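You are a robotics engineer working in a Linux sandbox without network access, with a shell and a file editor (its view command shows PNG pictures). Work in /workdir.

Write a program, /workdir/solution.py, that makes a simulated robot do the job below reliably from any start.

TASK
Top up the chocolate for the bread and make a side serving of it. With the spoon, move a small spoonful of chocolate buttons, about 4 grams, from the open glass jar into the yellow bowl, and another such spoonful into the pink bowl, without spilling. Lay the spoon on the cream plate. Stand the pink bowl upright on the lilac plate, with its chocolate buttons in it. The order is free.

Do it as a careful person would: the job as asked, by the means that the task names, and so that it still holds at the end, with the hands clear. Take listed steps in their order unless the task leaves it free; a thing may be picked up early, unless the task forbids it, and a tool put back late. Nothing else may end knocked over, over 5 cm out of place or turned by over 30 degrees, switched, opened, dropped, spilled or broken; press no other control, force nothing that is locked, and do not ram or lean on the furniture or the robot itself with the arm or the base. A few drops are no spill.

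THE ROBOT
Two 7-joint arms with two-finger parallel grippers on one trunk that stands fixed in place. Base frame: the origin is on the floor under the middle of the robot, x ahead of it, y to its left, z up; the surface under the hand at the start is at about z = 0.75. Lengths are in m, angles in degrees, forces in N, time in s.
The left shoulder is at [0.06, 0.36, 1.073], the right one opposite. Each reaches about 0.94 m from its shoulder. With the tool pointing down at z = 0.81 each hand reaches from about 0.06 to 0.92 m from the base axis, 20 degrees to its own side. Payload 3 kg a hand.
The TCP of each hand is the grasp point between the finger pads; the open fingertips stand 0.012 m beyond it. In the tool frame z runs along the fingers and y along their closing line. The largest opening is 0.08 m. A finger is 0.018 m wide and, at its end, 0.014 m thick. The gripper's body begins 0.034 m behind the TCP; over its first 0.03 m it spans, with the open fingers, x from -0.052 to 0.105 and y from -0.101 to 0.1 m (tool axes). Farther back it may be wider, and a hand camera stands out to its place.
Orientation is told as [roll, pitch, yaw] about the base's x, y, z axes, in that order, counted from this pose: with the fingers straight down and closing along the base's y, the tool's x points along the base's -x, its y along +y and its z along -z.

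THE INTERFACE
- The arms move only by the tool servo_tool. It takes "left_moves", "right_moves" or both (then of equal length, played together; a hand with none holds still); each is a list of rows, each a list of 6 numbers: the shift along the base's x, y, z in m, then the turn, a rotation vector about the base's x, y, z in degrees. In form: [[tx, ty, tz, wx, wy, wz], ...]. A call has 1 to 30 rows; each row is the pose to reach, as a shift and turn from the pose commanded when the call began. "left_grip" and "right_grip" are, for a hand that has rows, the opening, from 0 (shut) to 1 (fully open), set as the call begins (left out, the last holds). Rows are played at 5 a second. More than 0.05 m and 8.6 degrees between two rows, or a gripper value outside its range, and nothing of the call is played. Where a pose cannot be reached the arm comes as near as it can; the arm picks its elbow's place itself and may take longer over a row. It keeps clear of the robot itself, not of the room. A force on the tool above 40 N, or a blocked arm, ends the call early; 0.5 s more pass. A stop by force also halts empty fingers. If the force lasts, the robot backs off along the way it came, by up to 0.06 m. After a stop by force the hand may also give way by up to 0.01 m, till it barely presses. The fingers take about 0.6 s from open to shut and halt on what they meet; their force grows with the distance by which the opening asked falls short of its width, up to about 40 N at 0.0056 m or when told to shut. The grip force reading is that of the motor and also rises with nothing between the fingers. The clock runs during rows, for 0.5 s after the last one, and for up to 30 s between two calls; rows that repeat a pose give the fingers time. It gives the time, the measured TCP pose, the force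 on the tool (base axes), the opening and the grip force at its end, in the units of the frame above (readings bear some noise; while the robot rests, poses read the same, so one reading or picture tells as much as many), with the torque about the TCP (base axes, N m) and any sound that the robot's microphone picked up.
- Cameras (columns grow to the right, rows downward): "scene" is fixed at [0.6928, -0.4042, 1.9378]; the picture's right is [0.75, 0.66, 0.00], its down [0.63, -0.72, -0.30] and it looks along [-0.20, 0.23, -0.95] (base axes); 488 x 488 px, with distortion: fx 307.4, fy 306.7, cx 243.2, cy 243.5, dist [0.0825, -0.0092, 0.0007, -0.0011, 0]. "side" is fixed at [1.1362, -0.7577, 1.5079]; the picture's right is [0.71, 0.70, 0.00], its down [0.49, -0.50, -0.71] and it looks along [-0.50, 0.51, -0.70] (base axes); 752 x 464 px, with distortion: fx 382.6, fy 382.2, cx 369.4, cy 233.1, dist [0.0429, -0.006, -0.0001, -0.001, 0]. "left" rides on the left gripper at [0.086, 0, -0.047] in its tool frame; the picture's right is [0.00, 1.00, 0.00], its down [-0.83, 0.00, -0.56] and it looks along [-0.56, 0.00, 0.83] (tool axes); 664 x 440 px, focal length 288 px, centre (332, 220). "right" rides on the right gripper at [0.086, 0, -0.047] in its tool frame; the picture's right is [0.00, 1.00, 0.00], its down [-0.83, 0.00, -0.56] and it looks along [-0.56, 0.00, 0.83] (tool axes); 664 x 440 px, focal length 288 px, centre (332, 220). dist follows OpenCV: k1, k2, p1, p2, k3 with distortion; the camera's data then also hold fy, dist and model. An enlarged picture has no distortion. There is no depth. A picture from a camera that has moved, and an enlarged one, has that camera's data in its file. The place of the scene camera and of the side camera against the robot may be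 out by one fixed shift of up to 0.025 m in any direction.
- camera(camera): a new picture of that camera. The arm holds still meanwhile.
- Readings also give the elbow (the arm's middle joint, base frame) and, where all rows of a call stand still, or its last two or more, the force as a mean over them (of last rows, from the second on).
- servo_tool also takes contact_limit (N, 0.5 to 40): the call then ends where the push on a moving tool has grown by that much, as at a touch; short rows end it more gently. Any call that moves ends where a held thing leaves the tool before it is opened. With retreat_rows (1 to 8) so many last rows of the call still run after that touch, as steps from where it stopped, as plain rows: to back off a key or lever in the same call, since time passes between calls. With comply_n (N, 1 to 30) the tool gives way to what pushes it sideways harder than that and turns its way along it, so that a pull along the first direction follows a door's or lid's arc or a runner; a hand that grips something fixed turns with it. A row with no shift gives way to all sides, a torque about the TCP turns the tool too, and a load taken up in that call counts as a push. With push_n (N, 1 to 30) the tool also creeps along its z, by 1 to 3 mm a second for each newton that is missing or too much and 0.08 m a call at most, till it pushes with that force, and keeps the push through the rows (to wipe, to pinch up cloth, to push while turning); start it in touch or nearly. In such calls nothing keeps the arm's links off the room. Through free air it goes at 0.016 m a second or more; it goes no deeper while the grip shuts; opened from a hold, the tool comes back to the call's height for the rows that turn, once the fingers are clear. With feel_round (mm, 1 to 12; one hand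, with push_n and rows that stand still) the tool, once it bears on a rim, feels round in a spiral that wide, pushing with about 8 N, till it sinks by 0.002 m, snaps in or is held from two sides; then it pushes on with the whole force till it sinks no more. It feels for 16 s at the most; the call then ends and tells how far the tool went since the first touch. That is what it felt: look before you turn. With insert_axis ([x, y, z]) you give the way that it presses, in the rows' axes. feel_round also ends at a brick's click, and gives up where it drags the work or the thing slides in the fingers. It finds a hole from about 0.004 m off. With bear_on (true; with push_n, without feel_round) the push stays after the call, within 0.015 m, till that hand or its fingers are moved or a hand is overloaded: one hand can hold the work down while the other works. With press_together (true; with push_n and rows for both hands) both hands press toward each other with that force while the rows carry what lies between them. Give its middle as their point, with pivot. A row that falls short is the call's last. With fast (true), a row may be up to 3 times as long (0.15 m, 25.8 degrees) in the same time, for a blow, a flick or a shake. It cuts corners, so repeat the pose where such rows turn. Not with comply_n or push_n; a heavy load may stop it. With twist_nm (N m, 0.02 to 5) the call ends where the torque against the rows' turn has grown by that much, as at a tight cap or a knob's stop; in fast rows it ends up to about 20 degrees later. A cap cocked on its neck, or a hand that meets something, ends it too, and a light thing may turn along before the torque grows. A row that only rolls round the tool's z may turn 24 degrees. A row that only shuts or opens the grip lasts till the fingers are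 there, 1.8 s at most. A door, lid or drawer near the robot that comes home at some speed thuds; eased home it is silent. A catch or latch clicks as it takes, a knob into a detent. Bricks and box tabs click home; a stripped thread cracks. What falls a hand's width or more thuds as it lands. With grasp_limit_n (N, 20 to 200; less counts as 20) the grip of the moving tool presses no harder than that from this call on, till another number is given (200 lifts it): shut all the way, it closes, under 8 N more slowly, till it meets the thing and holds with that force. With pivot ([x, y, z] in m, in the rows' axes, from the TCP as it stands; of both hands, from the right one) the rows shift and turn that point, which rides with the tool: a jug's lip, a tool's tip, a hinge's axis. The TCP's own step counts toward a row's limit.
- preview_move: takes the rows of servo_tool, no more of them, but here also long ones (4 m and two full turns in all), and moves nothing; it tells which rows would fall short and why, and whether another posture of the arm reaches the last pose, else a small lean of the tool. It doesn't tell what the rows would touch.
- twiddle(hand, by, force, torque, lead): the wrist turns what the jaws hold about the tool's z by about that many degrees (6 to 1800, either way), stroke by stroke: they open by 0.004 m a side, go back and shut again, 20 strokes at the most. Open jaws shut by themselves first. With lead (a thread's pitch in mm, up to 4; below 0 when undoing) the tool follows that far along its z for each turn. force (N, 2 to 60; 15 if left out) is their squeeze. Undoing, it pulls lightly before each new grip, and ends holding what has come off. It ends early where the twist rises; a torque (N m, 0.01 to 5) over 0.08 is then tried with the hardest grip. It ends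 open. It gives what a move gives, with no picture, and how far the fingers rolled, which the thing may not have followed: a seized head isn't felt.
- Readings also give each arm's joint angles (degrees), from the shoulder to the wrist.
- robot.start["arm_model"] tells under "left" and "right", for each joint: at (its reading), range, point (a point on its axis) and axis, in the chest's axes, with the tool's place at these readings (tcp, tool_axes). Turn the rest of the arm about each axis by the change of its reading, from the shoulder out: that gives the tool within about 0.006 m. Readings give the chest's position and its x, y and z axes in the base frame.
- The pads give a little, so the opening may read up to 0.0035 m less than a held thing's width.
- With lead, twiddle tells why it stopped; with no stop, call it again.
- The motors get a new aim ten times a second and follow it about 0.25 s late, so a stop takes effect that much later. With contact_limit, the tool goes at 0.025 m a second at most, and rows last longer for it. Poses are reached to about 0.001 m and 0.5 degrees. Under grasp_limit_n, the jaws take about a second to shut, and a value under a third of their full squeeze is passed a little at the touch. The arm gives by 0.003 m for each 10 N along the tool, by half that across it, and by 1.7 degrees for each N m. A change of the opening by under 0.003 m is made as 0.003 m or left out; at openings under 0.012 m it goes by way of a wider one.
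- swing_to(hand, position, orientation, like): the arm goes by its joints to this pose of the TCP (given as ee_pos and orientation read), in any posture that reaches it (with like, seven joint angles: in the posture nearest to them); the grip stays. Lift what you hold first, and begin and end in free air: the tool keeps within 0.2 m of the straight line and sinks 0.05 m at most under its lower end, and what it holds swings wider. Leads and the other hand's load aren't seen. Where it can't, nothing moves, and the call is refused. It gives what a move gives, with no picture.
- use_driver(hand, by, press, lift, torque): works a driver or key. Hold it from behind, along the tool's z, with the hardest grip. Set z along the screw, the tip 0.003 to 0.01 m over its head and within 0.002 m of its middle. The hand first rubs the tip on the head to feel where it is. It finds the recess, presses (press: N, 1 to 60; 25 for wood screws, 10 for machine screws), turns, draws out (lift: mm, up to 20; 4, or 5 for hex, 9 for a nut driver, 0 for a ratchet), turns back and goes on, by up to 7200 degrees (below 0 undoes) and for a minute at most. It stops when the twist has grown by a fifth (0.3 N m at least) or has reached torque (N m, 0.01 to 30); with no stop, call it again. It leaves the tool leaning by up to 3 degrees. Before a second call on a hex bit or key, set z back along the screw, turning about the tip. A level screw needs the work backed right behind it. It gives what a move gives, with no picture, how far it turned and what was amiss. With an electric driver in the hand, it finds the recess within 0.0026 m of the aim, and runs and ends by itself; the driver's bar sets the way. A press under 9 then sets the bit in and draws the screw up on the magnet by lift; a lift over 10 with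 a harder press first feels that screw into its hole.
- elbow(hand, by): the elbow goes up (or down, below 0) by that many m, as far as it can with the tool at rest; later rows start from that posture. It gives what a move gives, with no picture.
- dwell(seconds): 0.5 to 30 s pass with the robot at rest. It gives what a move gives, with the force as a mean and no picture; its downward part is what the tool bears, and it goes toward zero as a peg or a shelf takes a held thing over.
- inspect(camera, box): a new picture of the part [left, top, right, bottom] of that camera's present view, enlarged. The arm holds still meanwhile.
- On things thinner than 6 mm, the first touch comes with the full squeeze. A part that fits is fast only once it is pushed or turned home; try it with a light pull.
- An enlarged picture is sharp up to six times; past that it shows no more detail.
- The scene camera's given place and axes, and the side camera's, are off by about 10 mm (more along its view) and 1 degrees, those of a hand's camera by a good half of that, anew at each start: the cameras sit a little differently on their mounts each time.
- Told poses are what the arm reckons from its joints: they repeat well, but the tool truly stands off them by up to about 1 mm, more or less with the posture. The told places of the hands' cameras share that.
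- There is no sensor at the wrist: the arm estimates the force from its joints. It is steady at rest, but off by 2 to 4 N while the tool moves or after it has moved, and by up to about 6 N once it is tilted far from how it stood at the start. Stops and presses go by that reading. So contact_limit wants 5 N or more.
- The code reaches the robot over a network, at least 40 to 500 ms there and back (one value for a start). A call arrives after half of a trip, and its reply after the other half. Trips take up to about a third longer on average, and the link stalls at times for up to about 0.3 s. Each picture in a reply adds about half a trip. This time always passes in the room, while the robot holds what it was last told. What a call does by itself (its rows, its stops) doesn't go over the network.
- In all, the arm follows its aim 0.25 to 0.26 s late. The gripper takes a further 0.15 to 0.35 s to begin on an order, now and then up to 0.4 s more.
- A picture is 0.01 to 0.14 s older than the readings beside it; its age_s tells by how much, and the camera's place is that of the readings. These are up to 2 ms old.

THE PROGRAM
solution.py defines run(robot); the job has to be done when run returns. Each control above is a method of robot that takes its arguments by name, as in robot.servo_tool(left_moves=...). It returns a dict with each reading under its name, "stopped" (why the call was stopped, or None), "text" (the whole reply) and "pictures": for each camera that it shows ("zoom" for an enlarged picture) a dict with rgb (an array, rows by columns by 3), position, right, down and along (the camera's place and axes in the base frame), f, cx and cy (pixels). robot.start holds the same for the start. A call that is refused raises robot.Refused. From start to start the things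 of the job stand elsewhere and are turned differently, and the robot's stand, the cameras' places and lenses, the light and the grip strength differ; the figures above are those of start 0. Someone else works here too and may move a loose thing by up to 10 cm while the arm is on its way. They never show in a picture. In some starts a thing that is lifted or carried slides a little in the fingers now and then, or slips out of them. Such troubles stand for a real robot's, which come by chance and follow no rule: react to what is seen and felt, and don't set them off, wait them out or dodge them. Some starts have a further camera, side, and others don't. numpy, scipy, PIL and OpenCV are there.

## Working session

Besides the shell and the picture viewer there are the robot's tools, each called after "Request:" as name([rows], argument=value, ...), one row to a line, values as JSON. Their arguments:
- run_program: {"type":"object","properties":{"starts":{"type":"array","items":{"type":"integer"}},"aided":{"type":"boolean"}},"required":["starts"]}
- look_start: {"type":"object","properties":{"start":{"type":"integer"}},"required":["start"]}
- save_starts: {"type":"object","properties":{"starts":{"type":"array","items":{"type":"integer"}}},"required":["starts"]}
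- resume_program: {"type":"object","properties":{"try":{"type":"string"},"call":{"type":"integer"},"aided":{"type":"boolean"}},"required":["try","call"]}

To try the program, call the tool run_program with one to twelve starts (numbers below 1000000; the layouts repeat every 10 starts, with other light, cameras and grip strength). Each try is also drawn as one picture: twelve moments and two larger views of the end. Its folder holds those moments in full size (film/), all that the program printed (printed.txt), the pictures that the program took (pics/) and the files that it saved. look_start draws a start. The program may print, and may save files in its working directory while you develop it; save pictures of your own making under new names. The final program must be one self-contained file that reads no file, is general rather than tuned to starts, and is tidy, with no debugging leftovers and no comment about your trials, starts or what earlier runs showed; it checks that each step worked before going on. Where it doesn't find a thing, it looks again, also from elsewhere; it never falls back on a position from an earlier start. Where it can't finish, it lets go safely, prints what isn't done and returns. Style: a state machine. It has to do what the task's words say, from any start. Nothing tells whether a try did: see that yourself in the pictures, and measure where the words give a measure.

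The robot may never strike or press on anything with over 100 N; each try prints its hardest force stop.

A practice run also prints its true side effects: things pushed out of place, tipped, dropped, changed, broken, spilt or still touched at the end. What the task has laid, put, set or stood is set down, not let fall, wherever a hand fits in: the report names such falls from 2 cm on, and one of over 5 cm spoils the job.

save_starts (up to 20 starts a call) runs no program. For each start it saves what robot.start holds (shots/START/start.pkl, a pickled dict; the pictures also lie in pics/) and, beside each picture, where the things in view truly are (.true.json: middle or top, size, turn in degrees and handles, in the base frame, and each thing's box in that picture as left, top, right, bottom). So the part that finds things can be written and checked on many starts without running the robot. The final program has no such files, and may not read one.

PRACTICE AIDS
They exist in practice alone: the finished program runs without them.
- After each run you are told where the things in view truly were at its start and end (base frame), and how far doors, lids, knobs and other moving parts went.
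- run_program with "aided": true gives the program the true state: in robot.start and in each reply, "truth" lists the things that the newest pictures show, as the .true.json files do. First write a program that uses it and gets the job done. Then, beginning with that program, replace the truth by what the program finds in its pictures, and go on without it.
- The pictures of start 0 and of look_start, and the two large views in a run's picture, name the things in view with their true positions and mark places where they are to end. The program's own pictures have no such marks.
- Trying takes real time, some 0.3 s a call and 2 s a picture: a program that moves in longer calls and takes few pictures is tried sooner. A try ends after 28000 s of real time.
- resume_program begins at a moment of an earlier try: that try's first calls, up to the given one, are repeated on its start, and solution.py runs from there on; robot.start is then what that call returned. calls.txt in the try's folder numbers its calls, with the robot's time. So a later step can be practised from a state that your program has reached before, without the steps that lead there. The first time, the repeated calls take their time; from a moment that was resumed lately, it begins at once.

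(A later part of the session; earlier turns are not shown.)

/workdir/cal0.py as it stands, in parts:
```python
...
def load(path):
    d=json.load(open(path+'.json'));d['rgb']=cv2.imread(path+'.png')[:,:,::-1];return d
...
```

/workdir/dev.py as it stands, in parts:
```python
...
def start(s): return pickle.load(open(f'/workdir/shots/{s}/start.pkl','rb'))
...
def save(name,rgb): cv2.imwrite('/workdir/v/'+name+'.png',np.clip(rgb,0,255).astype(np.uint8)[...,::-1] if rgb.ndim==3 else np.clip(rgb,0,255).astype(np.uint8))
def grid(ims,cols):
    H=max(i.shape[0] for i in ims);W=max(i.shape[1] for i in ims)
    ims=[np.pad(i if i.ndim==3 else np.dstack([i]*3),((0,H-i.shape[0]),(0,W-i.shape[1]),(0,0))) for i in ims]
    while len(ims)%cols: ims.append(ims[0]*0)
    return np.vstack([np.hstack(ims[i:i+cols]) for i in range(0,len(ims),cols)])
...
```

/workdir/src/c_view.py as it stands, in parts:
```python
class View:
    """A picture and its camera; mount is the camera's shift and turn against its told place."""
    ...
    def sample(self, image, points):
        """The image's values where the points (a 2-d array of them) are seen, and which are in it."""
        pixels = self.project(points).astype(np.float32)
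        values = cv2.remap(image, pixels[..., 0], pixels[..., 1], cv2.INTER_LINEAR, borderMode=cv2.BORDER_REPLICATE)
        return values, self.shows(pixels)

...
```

Request:
run_program(starts=[10,11,12,13,14,15,16,17,18,19], aided=true)

```text
start 10: the program ran to its end; ended at 32 s after 28 calls; force stops 0; side effects: none; picture: runs/007_start10/film.png
truly, at the start (base frame, m): spoon middle [0.529, 0.21, 0.759], turned 92.0 degrees; glass jar middle [0.648, 0.356, 0.804], turned 43.0 degrees; yellow bowl middle [0.664, -0.089, 0.775], turned 168.0 degrees; pink bowl middle [0.392, -0.055, 0.775], turned 51.0 degrees; plate middle [0.453, -0.373, 0.759], turned 118.0 degrees; plate middle [0.891, -0.424, 0.759], turned -126.0 degrees; chocolate chip middle [0.661, -0.107, 0.759], turned 109.0 degrees; chocolate chip middle [0.657, -0.094, 0.759], turned 165.0 degrees; chocolate chip middle [0.644, -0.075, 0.762], turned 54.0 degrees; chocolate chip middle [0.678, -0.101, 0.759], turned 168.0 degrees; chocolate chip middle [0.656, -0.077, 0.759], turned -134.0 degrees; chocolate chip middle [0.666, -0.085, 0.759], turned 80.0 degrees; chocolate chip middle [0.649, -0.058, 0.773], turned -127.0 degrees; chocolate chip middle [0.656, -0.065, 0.769], turned -35.0 degrees; chocolate chip middle [0.643, -0.064, 0.759], turned 89.0 degrees; chocolate chip middle [0.654, -0.069, 0.759], turned 128.0 degrees
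truly, at the end (base frame, m): spoon middle [0.529, 0.21, 0.759], turned 92.0 degrees; glass jar middle [0.648, 0.356, 0.804], turned 43.0 degrees; yellow bowl middle [0.664, -0.089, 0.775], turned 168.0 degrees; pink bowl middle [0.392, -0.055, 0.775], turned 51.0 degrees; plate middle [0.453, -0.373, 0.759], turned 118.0 degrees; plate middle [0.891, -0.424, 0.759], turned -126.0 degrees; chocolate chip middle [0.661, -0.107, 0.759], turned 109.0 degrees; chocolate chip middle [0.657, -0.094, 0.759], turned 165.0 degrees; chocolate chip middle [0.643, -0.085, 0.759], turned 130.0 degrees; chocolate chip middle [0.635, -0.075, 0.76], turned -123.0 degrees; chocolate chip middle [0.678, -0.101, 0.759], turned 168.0 degrees; chocolate chip middle [0.644, -0.075, 0.762], turned 54.0 degrees; chocolate chip middle [0.666, -0.085, 0.759], turned 80.0 degrees; chocolate chip middle [0.656, -0.077, 0.759], turned -134.0 degrees; chocolate chip middle [0.643, -0.064, 0.759], turned 89.0 degrees; chocolate chip middle [0.654, -0.069, 0.759], turned 128.0 degrees
refused it found no way there; nothing moved
pink2
no posture [0.574  0.2659 1.1741]
jarR
no posture [ 0.8605 -0.424   0.9845]
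lilacR

start 11: the program ran to its end; ended at 42 s after 29 calls; force stops 0; side effects: none; picture: runs/007_start11/film.png
truly, at the start (base frame, m): spoon middle [0.406, 0.185, 0.759], turned -21.0 degrees; glass jar middle [0.64, 0.45, 0.804], turned 99.0 degrees; yellow bowl middle [0.606, 0.036, 0.775], turned -90.0 degrees; pink bowl middle [0.353, 0.005, 0.775], turned 24.0 degrees; plate middle [0.435, -0.343, 0.759], turned -14.0 degrees; plate middle [0.851, -0.228, 0.759], turned 88.0 degrees; chocolate chip middle [0.74, 0.123, 0.777], turned -166.0 degrees; chocolate chip middle [0.756, 0.128, 0.777], turned 117.0 degrees; chocolate chip middle [0.751, 0.121, 0.779], turned -147.0 degrees; chocolate chip middle [0.772, 0.136, 0.777], turned 97.0 degrees; chocolate chip middle [0.773, 0.161, 0.765], turned 127.0 degrees; chocolate chip middle [0.763, 0.118, 0.777], turned 141.0 degrees; chocolate chip middle [0.79, 0.161, 0.765], turned -63.0 degrees; chocolate chip middle [0.725, 0.108, 0.766], turned 155.0 degrees; chocolate chip middle [0.773, 0.117, 0.779], turned 137.0 degrees; chocolate chip middle [0.753, 0.106, 0.777], turned 18.0 degrees
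truly, at the end (base frame, m): spoon middle [0.406, 0.185, 0.759], turned -21.0 degrees; glass jar middle [0.64, 0.45, 0.804], turned 99.0 degrees; yellow bowl middle [0.606, 0.036, 0.775], turned -90.0 degrees; pink bowl middle [0.353, 0.005, 0.775], turned 24.0 degrees; plate middle [0.435, -0.343, 0.759], turned -14.0 degrees; plate middle [0.851, -0.228, 0.759], turned 88.0 degrees; chocolate chip middle [0.578, 0.016, 0.773], turned -26.0 degrees; chocolate chip middle [0.577, 0.013, 0.763], turned 92.0 degrees; chocolate chip middle [0.598, 0.005, 0.76], turned -21.0 degrees; chocolate chip middle [0.585, 0.011, 0.759], turned -169.0 degrees; chocolate chip middle [0.568, 0.025, 0.767], turned -122.0 degrees; chocolate chip middle [0.596, 0.014, 0.762], turned 156.0 degrees; chocolate chip middle [0.584, 0.023, 0.769], turned 67.0 degrees; chocolate chip middle [0.575, 0.021, 0.76], turned 151.0 degrees; chocolate chip middle [0.576, 0.028, 0.764], turned -18.0 degrees; chocolate chip middle [0.605, 0.015, 0.759], turned -128.0 degrees
no posture [0.5721 0.3552 1.1741]
jarR
no posture [ 0.8205 -0.228   0.9845]
lilacR

start 12: the program ran to its end; ended at 45 s after 33 calls; force stops 0; side effects: none; picture: runs/007_start12/film.png
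truly, at the start (base frame, m): spoon middle [0.381, 0.19, 0.759], turned -61.0 degrees; glass jar middle [0.535, 0.208, 0.804], turned 140.0 degrees; yellow bowl middle [0.556, -0.063, 0.775], turned -90.0 degrees; pink bowl middle [0.395, -0.054, 0.775], turned -11.0 degrees; plate middle [0.453, -0.443, 0.759], turned -93.0 degrees; plate middle [0.752, -0.362, 0.759], turned -119.0 degrees; chocolate chip middle [0.552, -0.033, 0.76], turned -33.0 degrees; chocolate chip middle [0.69, 0.023, 0.777], turned -166.0 degrees; chocolate chip middle [0.539, -0.048, 0.76], turned -25.0 degrees; chocolate chip middle [0.701, 0.021, 0.779], turned -147.0 degrees; chocolate chip middle [0.706, 0.028, 0.777], turned 117.0 degrees; chocolate chip middle [0.565, -0.047, 0.759], turned -90.0 degrees; chocolate chip middle [0.528, -0.053, 0.76], turned -50.0 degrees; chocolate chip middle [0.675, 0.008, 0.766], turned 155.0 degrees; chocolate chip middle [0.692, -0.003, 0.777], turned 85.0 degrees; chocolate chip middle [0.534, -0.077, 0.769], turned 67.0 degrees
truly, at the end (base frame, m): spoon middle [0.381, 0.19, 0.759], turned -61.0 degrees; glass jar middle [0.535, 0.208, 0.804], turned 140.0 degrees; yellow bowl middle [0.556, -0.063, 0.775], turned -90.0 degrees; pink bowl middle [0.395, -0.054, 0.775], turned -11.0 degrees; plate middle [0.453, -0.443, 0.759], turned -93.0 degrees; plate middle [0.752, -0.362, 0.759], turned -119.0 degrees; chocolate chip middle [0.735, -0.172, 0.777], turned -63.0 degrees; chocolate chip middle [0.769, -0.168, 0.777], turned 5.0 degrees; chocolate chip middle [0.724, -0.161, 0.779], turned -80.0 degrees; chocolate chip middle [0.781, -0.169, 0.779], turned 13.0 degrees; chocolate chip middle [0.76, -0.164, 0.779], turned -109.0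 degrees; chocolate chip middle [0.731, -0.158, 0.777], turned 180.0 degrees; chocolate chip middle [0.716, -0.154, 0.777], turned 96.0 degrees; chocolate chip middle [0.705, -0.154, 0.777], turned 10.0 degrees; chocolate chip middle [0.746, -0.153, 0.779], turned -17.0 degrees; chocolate chip middle [0.765, -0.156, 0.777], turned -48.0 degrees
refused it found no way there; nothing moved
pink2

start 13: the program ran to its end; ended at 42 s after 29 calls; force stops 0; side effects: none; picture: runs/007_start13/film.png
truly, at the start (base frame, m): spoon middle [0.465, 0.255, 0.759], turned -113.0 degrees; glass jar middle [0.59, 0.331, 0.804], turned 104.0 degrees; yellow bowl middle [0.467, 0.053, 0.775], turned -36.0 degrees; pink bowl middle [0.345, -0.225, 0.775], turned 123.0 degrees; plate middle [0.555, -0.167, 0.759], turned 16.0 degrees; plate middle [0.739, -0.453, 0.759], turned -98.0 degrees; chocolate chip middle [0.726, -0.153, 0.765], turned -29.0 degrees; chocolate chip middle [0.459, 0.07, 0.759], turned -36.0 degrees; chocolate chip middle [0.755, -0.155, 0.777], turned 10.0 degrees; chocolate chip middle [0.463, 0.05, 0.759], turned -124.0 degrees; chocolate chip middle [0.488, 0.028, 0.76], turned 33.0 degrees; chocolate chip middle [0.468, 0.018, 0.773], turned 29.0 degrees; chocolate chip middle [0.44, 0.068, 0.76], turned 21.0 degrees; chocolate chip middle [0.465, 0.027, 0.769], turned 120.0 degrees; chocolate chip middle [0.74, 0.023, 0.777], turned -166.0 degrees; chocolate chip middle [0.774, -0.161, 0.779], turned -80.0 degrees
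truly, at the end (base frame, m): spoon middle [0.465, 0.255, 0.759], turned -113.0 degrees; glass jar middle [0.59, 0.331, 0.804], turned 104.0 degrees; yellow bowl middle [0.467, 0.053, 0.775], turned -36.0 degrees; pink bowl middle [0.345, -0.225, 0.775], turned 123.0 degrees; plate middle [0.555, -0.167, 0.759], turned 16.0 degrees; plate middle [0.739, -0.453, 0.759], turned -98.0 degrees; chocolate chip middle [0.785, -0.172, 0.777], turned -63.0 degrees; chocolate chip middle [0.774, -0.161, 0.779], turned -80.0 degrees; chocolate chip middle [0.755, -0.155, 0.777], turned 10.0 degrees; chocolate chip middle [0.781, -0.158, 0.777], turned 180.0 degrees; chocolate chip middle [0.819, -0.168, 0.777], turned 5.0 degrees; chocolate chip middle [0.81, -0.164, 0.779], turned -109.0 degrees; chocolate chip middle [0.766, -0.154, 0.777], turned 96.0 degrees; chocolate chip middle [0.83, -0.169, 0.779], turned 13.0 degrees; chocolate chip middle [0.726, -0.153, 0.765], turned -29.0 degrees; chocolate chip middle [0.796, -0.153, 0.779], turned -17.0 degrees
no posture [ 0.2371 -0.2051  0.972 ]
pink2
no posture [0.5191 0.2385 1.1741]
jarR

start 14: the program ran to its end; ended at 39 s after 30 calls; force stops 0; side effects: none; picture: runs/007_start14/film.png
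truly, at the start (base frame, m): spoon middle [0.422, 0.238, 0.759], turned 89.0 degrees; glass jar middle [0.667, 0.27, 0.804], turned 103.0 degrees; yellow bowl middle [0.636, -0.08, 0.775], turned -84.0 degrees; pink bowl middle [0.38, -0.028, 0.775], turned 36.0 degrees; plate middle [0.504, -0.297, 0.759], turned -120.0 degrees; plate middle [0.783, -0.358, 0.759], turned 128.0 degrees; chocolate chip middle [0.611, -0.104, 0.773], turned -19.0 degrees; chocolate chip middle [0.616, -0.095, 0.769], turned 72.0 degrees; chocolate chip middle [0.608, -0.091, 0.764], turned -12.0 degrees; chocolate chip middle [0.631, -0.113, 0.76], turned -15.0 degrees; chocolate chip middle [0.628, -0.104, 0.762], turned 162.0 degrees; chocolate chip middle [0.62, -0.095, 0.759], turned -124.0 degrees; chocolate chip middle [0.627, -0.092, 0.759], turned -26.0 degrees; chocolate chip middle [0.638, -0.102, 0.759], turned -122.0 degrees; chocolate chip middle [0.632, -0.079, 0.759], turned -172.0 degrees; chocolate chip middle [0.618, -0.067, 0.76], turned -19.0 degrees
truly, at the end (base frame, m): spoon middle [0.422, 0.238, 0.759], turned 89.0 degrees; glass jar middle [0.667, 0.27, 0.804], turned 103.0 degrees; yellow bowl middle [0.636, -0.08, 0.775], turned -84.0 degrees; pink bowl middle [0.38, -0.028, 0.775], turned 36.0 degrees; plate middle [0.504, -0.297, 0.759], turned -120.0 degrees; plate middle [0.783, -0.358, 0.759], turned 128.0 degrees; chocolate chip middle [0.835, -0.122, 0.777], turned -63.0 degrees; chocolate chip middle [0.824, -0.111, 0.779], turned -80.0 degrees; chocolate chip middle [0.805, -0.105, 0.777], turned 10.0 degrees; chocolate chip middle [0.816, -0.104, 0.777], turned 96.0 degrees; chocolate chip middle [0.831, -0.108, 0.777], turned 180.0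 degrees; chocolate chip middle [0.86, -0.114, 0.779], turned -109.0 degrees; chocolate chip middle [0.869, -0.118, 0.777], turned 5.0 degrees; chocolate chip middle [0.776, -0.103, 0.765], turned -29.0 degrees; chocolate chip middle [0.88, -0.119, 0.779], turned 13.0 degrees; chocolate chip middle [0.846, -0.103, 0.779], turned -17.0 degrees
refused it found no way there; nothing moved
pink2
no posture [0.5861 0.1861 1.1741]
jarR

start 15: the program ran to its end; ended at 36 s after 27 calls; force stops 0; side effects: none; picture: runs/007_start15/film.png
truly, at the start (base frame, m): spoon middle [0.342, 0.181, 0.759], turned -79.0 degrees; glass jar middle [0.703, 0.314, 0.804], turned 52.0 degrees; yellow bowl middle [0.61, 0.012, 0.775], turned 59.0 degrees; pink bowl middle [0.388, -0.092, 0.775], turned -95.0 degrees; plate middle [0.458, -0.313, 0.759], turned 154.0 degrees; plate middle [0.767, -0.453, 0.759], turned 3.0 degrees; chocolate chip middle [0.644, 0.016, 0.773], turned 124.0 degrees; chocolate chip middle [0.594, 0.021, 0.759], turned 0.0 degrees; chocolate chip middle [0.633, 0.035, 0.76], turned 128.0 degrees; chocolate chip middle [0.621, 0.03, 0.759], turned 21.0 degrees; chocolate chip middle [0.63, 0.026, 0.762], turned -55.0 degrees; chocolate chip middle [0.608, 0.02, 0.759], turned 55.0 degrees; chocolate chip middle [0.636, 0.012, 0.769], turned -145.0 degrees; chocolate chip middle [0.624, 0.016, 0.759], turned 117.0 degrees; chocolate chip middle [0.64, 0.023, 0.759], turned -20.0 degrees; chocolate chip middle [0.594, 0.003, 0.759], turned 59.0 degrees
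truly, at the end (base frame, m): spoon middle [0.342, 0.181, 0.759], turned -79.0 degrees; glass jar middle [0.703, 0.314, 0.804], turned 52.0 degrees; yellow bowl middle [0.61, 0.012, 0.775], turned 59.0 degrees; pink bowl middle [0.388, -0.092, 0.775], turned -95.0 degrees; plate middle [0.458, -0.313, 0.759], turned 154.0 degrees; plate middle [0.767, -0.453, 0.759], turned 3.0 degrees; chocolate chip middle [0.785, -0.122, 0.777], turned -63.0 degrees; chocolate chip middle [0.774, -0.111, 0.779], turned -80.0 degrees; chocolate chip middle [0.819, -0.118, 0.777], turned 5.0 degrees; chocolate chip middle [0.831, -0.119, 0.779], turned 13.0 degrees; chocolate chip middle [0.81, -0.114, 0.779], turned -109.0 degrees; chocolate chip middle [0.781, -0.108, 0.777], turned 180.0 degrees; chocolate chip middle [0.755, -0.104, 0.777], turned 10.0 degrees; chocolate chip middle [0.766, -0.104, 0.777], turned 96.0 degrees; chocolate chip middle [0.796, -0.103, 0.779], turned -17.0 degrees; chocolate chip middle [0.815, -0.106, 0.777], turned -48.0 degrees
no posture [0.7862 0.3121 0.972 ]
jar3
no posture [ 0.2785 -0.0987  0.972 ]
pink2
no posture [0.6225 0.2297 1.1741]
jarR

start 16: the program ran to its end; ended at 39 s after 31 calls; force stops 0; side effects: none; picture: runs/007_start16/film.png
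truly, at the start (base frame, m): spoon middle [0.433, 0.225, 0.759], turned -28.0 degrees; glass jar middle [0.557, 0.454, 0.804], turned 107.0 degrees; yellow bowl middle [0.617, 0.018, 0.775], turned 89.0 degrees; pink bowl middle [0.442, 0.033, 0.775], turned 55.0 degrees; plate middle [0.471, -0.264, 0.759], turned 39.0 degrees; plate middle [0.75, -0.299, 0.759], turned 18.0 degrees; chocolate chip middle [0.62, -0.013, 0.76], turned 145.0 degrees; chocolate chip middle [0.607, 0.002, 0.759], turned 88.0 degrees; chocolate chip middle [0.74, 0.123, 0.777], turned -166.0 degrees; chocolate chip middle [0.726, -0.052, 0.765], turned -29.0 degrees; chocolate chip middle [0.633, 0.002, 0.76], turned 154.0 degrees; chocolate chip middle [0.751, 0.121, 0.779], turned -147.0 degrees; chocolate chip middle [0.756, 0.128, 0.777], turned 117.0 degrees; chocolate chip middle [0.755, -0.054, 0.777], turned 10.0 degrees; chocolate chip middle [0.644, 0.006, 0.76], turned 128.0 degrees; chocolate chip middle [0.725, 0.108, 0.766], turned 155.0 degrees
truly, at the end (base frame, m): spoon middle [0.433, 0.225, 0.759], turned -28.0 degrees; glass jar middle [0.557, 0.454, 0.804], turned 107.0 degrees; yellow bowl middle [0.617, 0.018, 0.775], turned 89.0 degrees; pink bowl middle [0.442, 0.033, 0.775], turned 55.0 degrees; plate middle [0.471, -0.264, 0.759], turned 39.0 degrees; plate middle [0.75, -0.299, 0.759], turned 18.0 degrees; chocolate chip middle [0.785, -0.072, 0.777], turned -63.0 degrees; chocolate chip middle [0.774, -0.061, 0.779], turned -80.0 degrees; chocolate chip middle [0.755, -0.054, 0.777], turned 10.0 degrees; chocolate chip middle [0.781, -0.058, 0.777], turned 180.0 degrees; chocolate chip middle [0.766, -0.054, 0.777], turned 96.0 degrees; chocolate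 chip middle [0.81, -0.064, 0.779], turned -109.0 degrees; chocolate chip middle [0.819, -0.068, 0.777], turned 5.0 degrees; chocolate chip middle [0.831, -0.069, 0.779], turned 13.0 degrees; chocolate chip middle [0.796, -0.053, 0.779], turned -17.0 degrees; chocolate chip middle [0.726, -0.052, 0.765], turned -29.0 degrees
no posture [0.4963 0.3545 1.1741]
jarR

start 17: the program ran to its end; ended at 33 s after 27 calls; force stops 0; side effects: none; picture: runs/007_start17/film.png
truly, at the start (base frame, m): spoon middle [0.416, 0.23, 0.759], turned 18.0 degrees; glass jar middle [0.678, 0.238, 0.804], turned 34.0 degrees; yellow bowl middle [0.632, -0.018, 0.775], turned -44.0 degrees; pink bowl middle [0.388, -0.086, 0.775], turned 39.0 degrees; plate middle [0.452, -0.317, 0.759], turned 123.0 degrees; plate middle [0.935, -0.288, 0.759], turned -3.0 degrees; chocolate chip middle [0.607, 0.001, 0.76], turned 13.0 degrees; chocolate chip middle [0.627, 0.0, 0.759], turned -44.0 degrees; chocolate chip middle [0.644, -0.005, 0.759], turned -103.0 degrees; chocolate chip middle [0.61, -0.019, 0.76], turned 21.0 degrees; chocolate chip middle [0.628, -0.02, 0.759], turned -132.0 degrees; chocolate chip middle [0.605, -0.03, 0.76], turned -4.0 degrees; chocolate chip middle [0.641, -0.018, 0.759], turned -47.0 degrees; chocolate chip middle [0.626, -0.043, 0.769], turned 112.0 degrees; chocolate chip middle [0.633, -0.033, 0.759], turned 14.0 degrees; chocolate chip middle [0.628, -0.052, 0.773], turned 21.0 degrees
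truly, at the end (base frame, m): spoon middle [0.416, 0.23, 0.759], turned 18.0 degrees; glass jar middle [0.678, 0.238, 0.804], turned 34.0 degrees; yellow bowl middle [0.632, -0.018, 0.775], turned -44.0 degrees; pink bowl middle [0.388, -0.086, 0.775], turned 39.0 degrees; plate middle [0.452, -0.317, 0.759], turned 123.0 degrees; plate middle [0.935, -0.288, 0.759], turned -3.0 degrees; chocolate chip middle [0.614, -0.052, 0.767], turned -81.0 degrees; chocolate chip middle [0.628, -0.052, 0.773], turned 21.0 degrees; chocolate chip middle [0.629, -0.055, 0.763], turned 137.0 degrees; chocolate chip middle [0.622, -0.051, 0.76], turned -163.0 degrees; chocolate chip middle [0.618, -0.045, 0.764], turned 28.0 degrees; chocolate chip middle [0.626, -0.043, 0.769], turned 112.0 degrees; chocolate chip middle [0.612, -0.039, 0.76], turned -139.0 degrees; chocolate chip middle [0.636, -0.05, 0.759], turned -123.0 degrees; chocolate chip middle [0.605, -0.03, 0.76], turned -4.0 degrees; chocolate chip middle [0.629, -0.04, 0.759], turned -84.0 degrees
no posture [ 0.2786 -0.0939  0.972 ]
pink2
no posture [0.5943 0.1569 1.1741]
jarR
no posture [ 0.9045 -0.288   0.9845]
lilacR

start 18: the program ran to its end; ended at 38 s after 29 calls; force stops 0; side effects: none; picture: runs/007_start18/film.png
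truly, at the start (base frame, m): spoon middle [0.373, 0.258, 0.759], turned 49.0 degrees; glass jar middle [0.582, 0.299, 0.804], turned -87.0 degrees; yellow bowl middle [0.556, -0.014, 0.775], turned -90.0 degrees; pink bowl middle [0.293, -0.049, 0.775], turned -49.0 degrees; plate middle [0.4, -0.367, 0.759], turned 43.0 degrees; plate middle [0.81, -0.365, 0.759], turned -64.0 degrees; chocolate chip middle [0.552, 0.017, 0.76], turned -33.0 degrees; chocolate chip middle [0.69, 0.073, 0.777], turned -166.0 degrees; chocolate chip middle [0.701, 0.071, 0.779], turned -147.0 degrees; chocolate chip middle [0.675, 0.058, 0.766], turned 155.0 degrees; chocolate chip middle [0.706, 0.078, 0.777], turned 117.0 degrees; chocolate chip middle [0.539, 0.002, 0.76], turned -25.0 degrees; chocolate chip middle [0.565, 0.003, 0.759], turned -90.0 degrees; chocolate chip middle [0.528, -0.003, 0.76], turned -50.0 degrees; chocolate chip middle [0.692, 0.047, 0.777], turned 84.0 degrees; chocolate chip middle [0.675, 0.047, 0.766], turned -94.0 degrees
truly, at the end (base frame, m): spoon middle [0.373, 0.258, 0.759], turned 49.0 degrees; glass jar middle [0.582, 0.299, 0.804], turned -87.0 degrees; yellow bowl middle [0.556, -0.014, 0.775], turned -90.0 degrees; pink bowl middle [0.293, -0.049, 0.775], turned -49.0 degrees; plate middle [0.4, -0.367, 0.759], turned 43.0 degrees; plate middle [0.81, -0.365, 0.759], turned -64.0 degrees; chocolate chip middle [0.78, -0.119, 0.779], turned 13.0 degrees; chocolate chip middle [0.769, -0.118, 0.777], turned 5.0 degrees; chocolate chip middle [0.735, -0.122, 0.777], turned -63.0 degrees; chocolate chip middle [0.76, -0.114, 0.779], turned -109.0 degrees; chocolate chip middle [0.724, -0.111, 0.779], turned -80.0 degrees; chocolate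 chip middle [0.784, -0.106, 0.778], turned 89.0 degrees; chocolate chip middle [0.765, -0.106, 0.777], turned -48.0 degrees; chocolate chip middle [0.731, -0.108, 0.777], turned 180.0 degrees; chocolate chip middle [0.746, -0.103, 0.779], turned -17.0 degrees; chocolate chip middle [0.716, -0.104, 0.777], turned 96.0 degrees
no posture [ 0.1883 -0.0818  0.972 ]
pink2
no posture [0.5096 0.2076 1.1741]
jarR

start 19: the program ran to its end; ended at 41 s after 31 calls; force stops 0; side effects: none; picture: runs/007_start19/film.png
truly, at the start (base frame, m): spoon middle [0.317, 0.321, 0.759], turned 104.0 degrees; glass jar middle [0.592, 0.412, 0.804], turned 34.0 degrees; yellow bowl middle [0.454, -0.023, 0.775], turned 88.0 degrees; pink bowl middle [0.409, 0.129, 0.775], turned 179.0 degrees; plate middle [0.34, -0.28, 0.759], turned 37.0 degrees; plate middle [0.634, -0.408, 0.759], turned -52.0 degrees; chocolate chip middle [0.723, 0.111, 0.765], turned 127.0 degrees; chocolate chip middle [0.722, 0.086, 0.777], turned 97.0 degrees; chocolate chip middle [0.706, 0.078, 0.777], turned 117.0 degrees; chocolate chip middle [0.69, 0.073, 0.777], turned -166.0 degrees; chocolate chip middle [0.74, 0.111, 0.765], turned -63.0 degrees; chocolate chip middle [0.701, 0.071, 0.779], turned -147.0 degrees; chocolate chip middle [0.713, 0.068, 0.777], turned 141.0 degrees; chocolate chip middle [0.723, 0.067, 0.779], turned 137.0 degrees; chocolate chip middle [0.758, 0.085, 0.776], turned -46.0 degrees; chocolate chip middle [0.703, 0.057, 0.777], turned 18.0 degrees
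truly, at the end (base frame, m): spoon middle [0.317, 0.321, 0.759], turned 104.0 degrees; glass jar middle [0.592, 0.412, 0.804], turned 34.0 degrees; yellow bowl middle [0.454, -0.023, 0.775], turned 88.0 degrees; pink bowl middle [0.409, 0.129, 0.775], turned 179.0 degrees; plate middle [0.34, -0.28, 0.759], turned 37.0 degrees; plate middle [0.634, -0.408, 0.759], turned -52.0 degrees; chocolate chip middle [0.735, -0.122, 0.777], turned -63.0 degrees; chocolate chip middle [0.724, -0.111, 0.779], turned -80.0 degrees; chocolate chip middle [0.705, -0.104, 0.777], turned 10.0 degrees; chocolate chip middle [0.676, -0.102, 0.765], turned -29.0 degrees; chocolate chip middle [0.716, -0.104, 0.777], turned 96.0 degrees; chocolate chip middle [0.731, -0.108, 0.777], turned 180.0 degrees; chocolate chip middle [0.76, -0.114, 0.779], turned -109.0 degrees; chocolate chip middle [0.769, -0.118, 0.777], turned 5.0 degrees; chocolate chip middle [0.746, -0.103, 0.779], turned -17.0 degrees; chocolate chip middle [0.727, -0.097, 0.777], turned 113.0 degrees
no posture [0.5258 0.316  1.1741]
jarR
```

```bash
cd /workdir; cat > t2.py <<'E'
from dev import *
V={s:pickle.load(open(f'runs/007_start{s}/views.pkl','rb')) for s in range(10,20)}
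ims=[]
for s,k in [(10,'overL'),(10,'overR'),(19,'overL'),(14,'overR'),(14,'jar1'),(12,'jarR_z'),(13,'creamR'),(18,'spoon0'),(16,'pink3')]:
    ims.append(cv2.resize(V[s][k]['rgb'],None,fx=.85,fy=.85,interpolation=cv2.INTER_AREA))
save('a',grid(ims,3))
E
python3 t2.py
```

```text
(no output)
```

View /workdir/v/a.png

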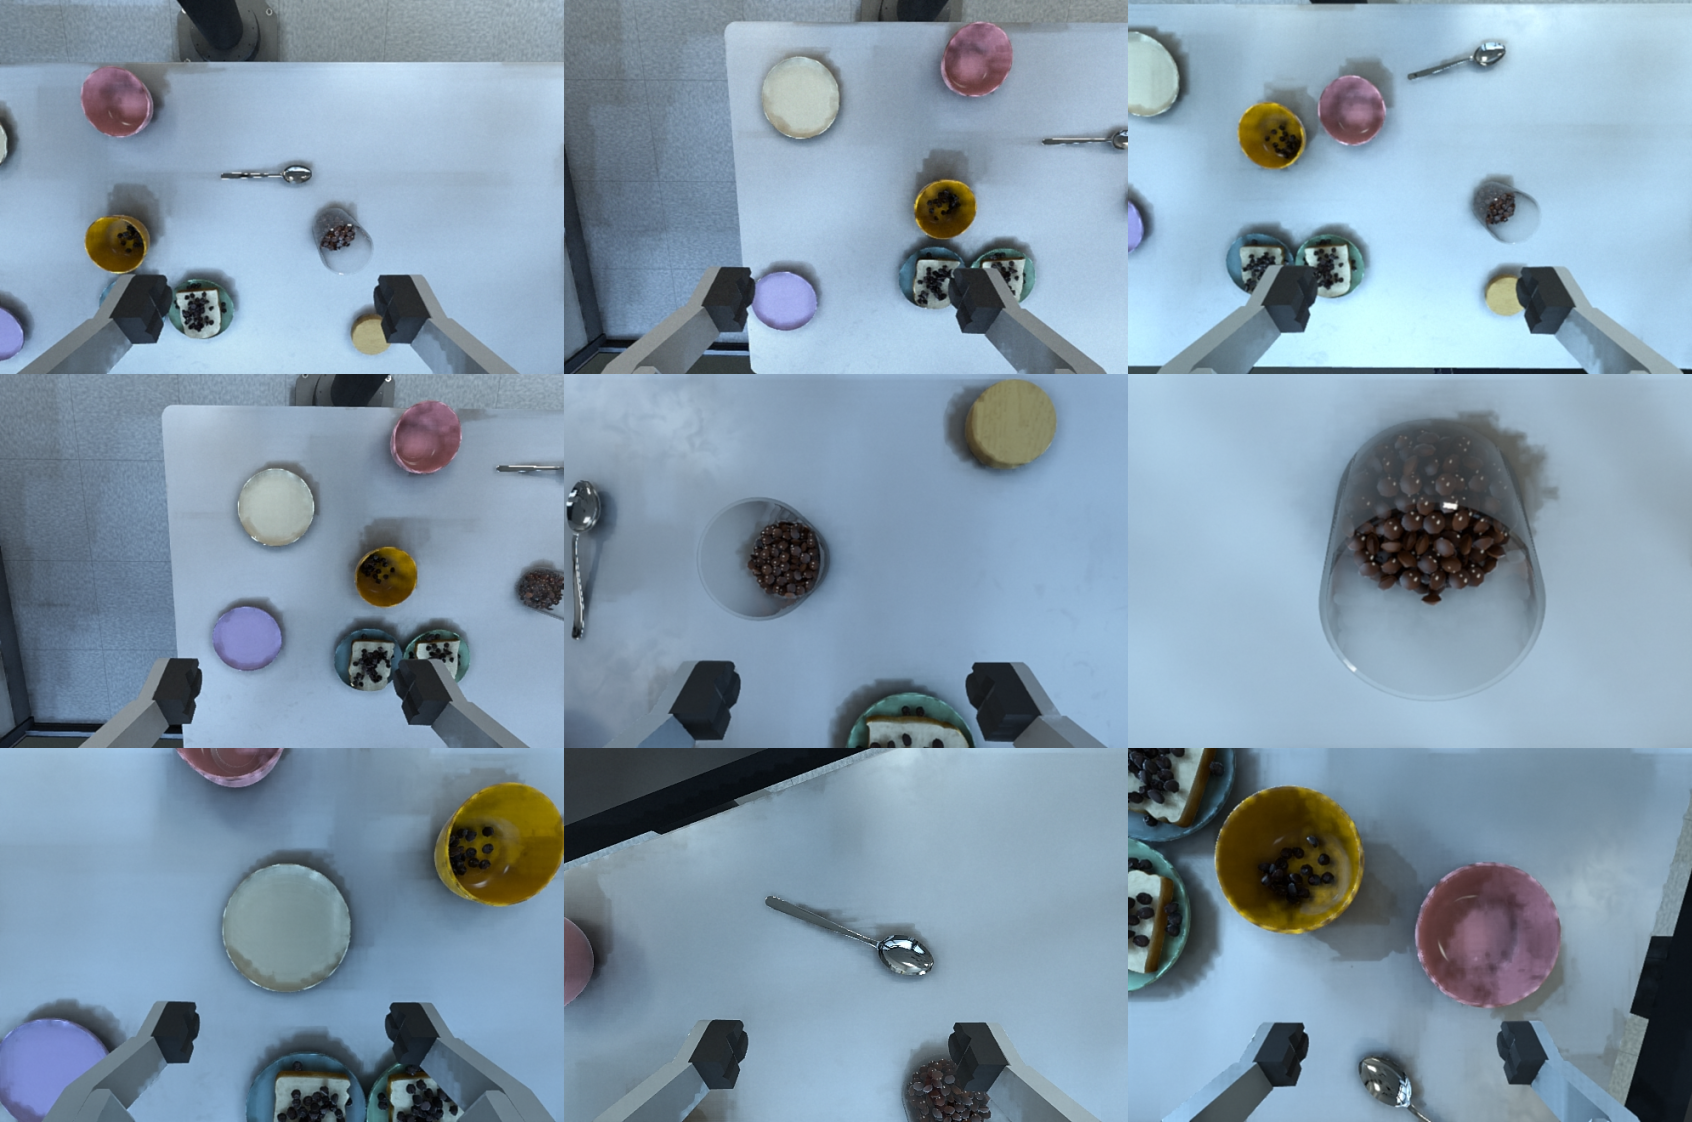

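```bash
cd /workdir; cat > t2.py <<'E'
from dev import *
V={s:pickle.load(open(f'runs/007_start{s}/views.pkl','rb')) for s in range(10,20)}
def feat(rgb):
    l=np.log(cv2.GaussianBlur(rgb.astype(np.float32),(0,0),1)+6)
    return np.dstack([l[...,1],l[...,0]-l[...,1],l[...,2]-l[...,1]])
st={}
for s,v in V.items():
    T=v['truth'];row=[]
    pics={k:p for k,p in v.items() if k!='truth' and not k.endswith('_z')};pics['scene']=start(s)['pictures']['scene']
    for k,p in pics.items():
        w=View(p);F=feat(w.rgb)
        X,Y=np.meshgrid(np.arange(.35,.9,.01),np.arange(-.45,.55,.01));f,ok=w.sample(F,np.dstack([X,Y,0*X+.75]));t=np.median(f[ok],0)
        if k in('overL','jar0','jar2','overR','pink0','creamR','scene'): row.append(np.round(t[1:],2).tolist())
        for n,r,z in [('yellow',.05,.79),('pink',.05,.79),('cream',.06,.76),('lilac',.06,.76),('jar',.025,.775)]:
            X,Y=np.meshgrid(np.arange(-r,r,.004),np.arange(-r,r,.004));c=T[n]['centre']
            f,ok=w.sample(F,np.dstack([X+c[0],Y+c[1],0*X+z]));ok&=np.hypot(X,Y)<r
            if ok.mean()>.7 and k in('overL','overR','creamR','jar0','pink0','jar1'): st.setdefault(n,[]).append(np.median(f[ok],0)-t)
    if s<14: print(s,row)
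for n,a in st.items(): print(n,len(a),np.percentile(a,[0,10,50,90,100],axis=0).T.round(2).tolist())
ims=[]
for s,k in [(10,'overR'),(14,'overL'),(13,'creamR')]:
    F=feat(V[s][k]['rgb']);F-=np.median(F,(0,1));ims+=[128+F[...,1]*400,128-F[...,2]*400]
save('a',cv2.resize(np.clip(grid(ims,2),0,255),None,fx=.7,fy=.7,interpolation=cv2.INTER_AREA))
E
python3 t2.py
```

```text
10 [[-0.12999999523162842, 0.10999999940395355], [-0.15000000596046448, 0.11999999731779099], [-0.15000000596046448, 0.11999999731779099], [-0.15000000596046448, 0.11999999731779099], [-0.11999999731779099, 0.10999999940395355], [-0.11999999731779099, 0.10000000149011612], [-0.15000000596046448, 0.11999999731779099]]
11 [[-0.11999999731779099, 0.09000000357627869], [-0.12999999523162842, 0.10999999940395355], [-0.12999999523162842, 0.10999999940395355], [-0.14000000059604645, 0.10999999940395355], [-0.11999999731779099, 0.09000000357627869], [-0.12999999523162842, 0.09000000357627869], [-0.12999999523162842, 0.09000000357627869]]
12 [[-0.15000000596046448, 0.10000000149011612], [-0.14000000059604645, 0.09000000357627869], [-0.12999999523162842, 0.09000000357627869], [-0.14000000059604645, 0.09000000357627869], [-0.14000000059604645, 0.10000000149011612], [-0.14000000059604645, 0.09000000357627869], [-0.1599999964237213, 0.10000000149011612]]
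13 [[-0.20999999344348907, 0.1599999964237213], [-0.17000000178813934, 0.12999999523162842], [-0.1599999964237213, 0.12999999523162842], [-0.18000000715255737, 0.14000000059604645], [-0.20000000298023224, 0.15000000596046448], [-0.20000000298023224, 0.15000000596046448], [-0.17000000178813934, 0.15000000596046448]]
yellow 28 [[-1.35, -1.2, -1.05, -0.85, -0.74], [0.06, 0.36, 0.41, 0.43, 0.44], [-2.34, -1.93, -1.55, -0.95, -0.1]]
pink 31 [[-0.83, -0.77, -0.7, -0.57, -0.55], [0.43, 0.43, 0.45, 0.48, 0.52], [-0.03, 0.0, 0.02, 0.04, 0.04]]
cream 24 [[-0.06, 0.01, 0.16, 0.29, 0.41], [0.03, 0.04, 0.05, 0.06, 0.07], [-0.15, -0.14, -0.13, -0.12, -0.11]]
lilac 14 [[-0.23, -0.16, -0.09, -0.02, 0.07], [0.04, 0.05, 0.07, 0.08, 0.1], [0.03, 0.18, 0.22, 0.23, 0.24]]
jar 33 [[-1.56, -1.5, -1.37, -1.09, -1.03], [0.16, 0.19, 0.31, 0.36, 0.36], [-0.2, -0.17, -0.14, -0.06, -0.04]]
```

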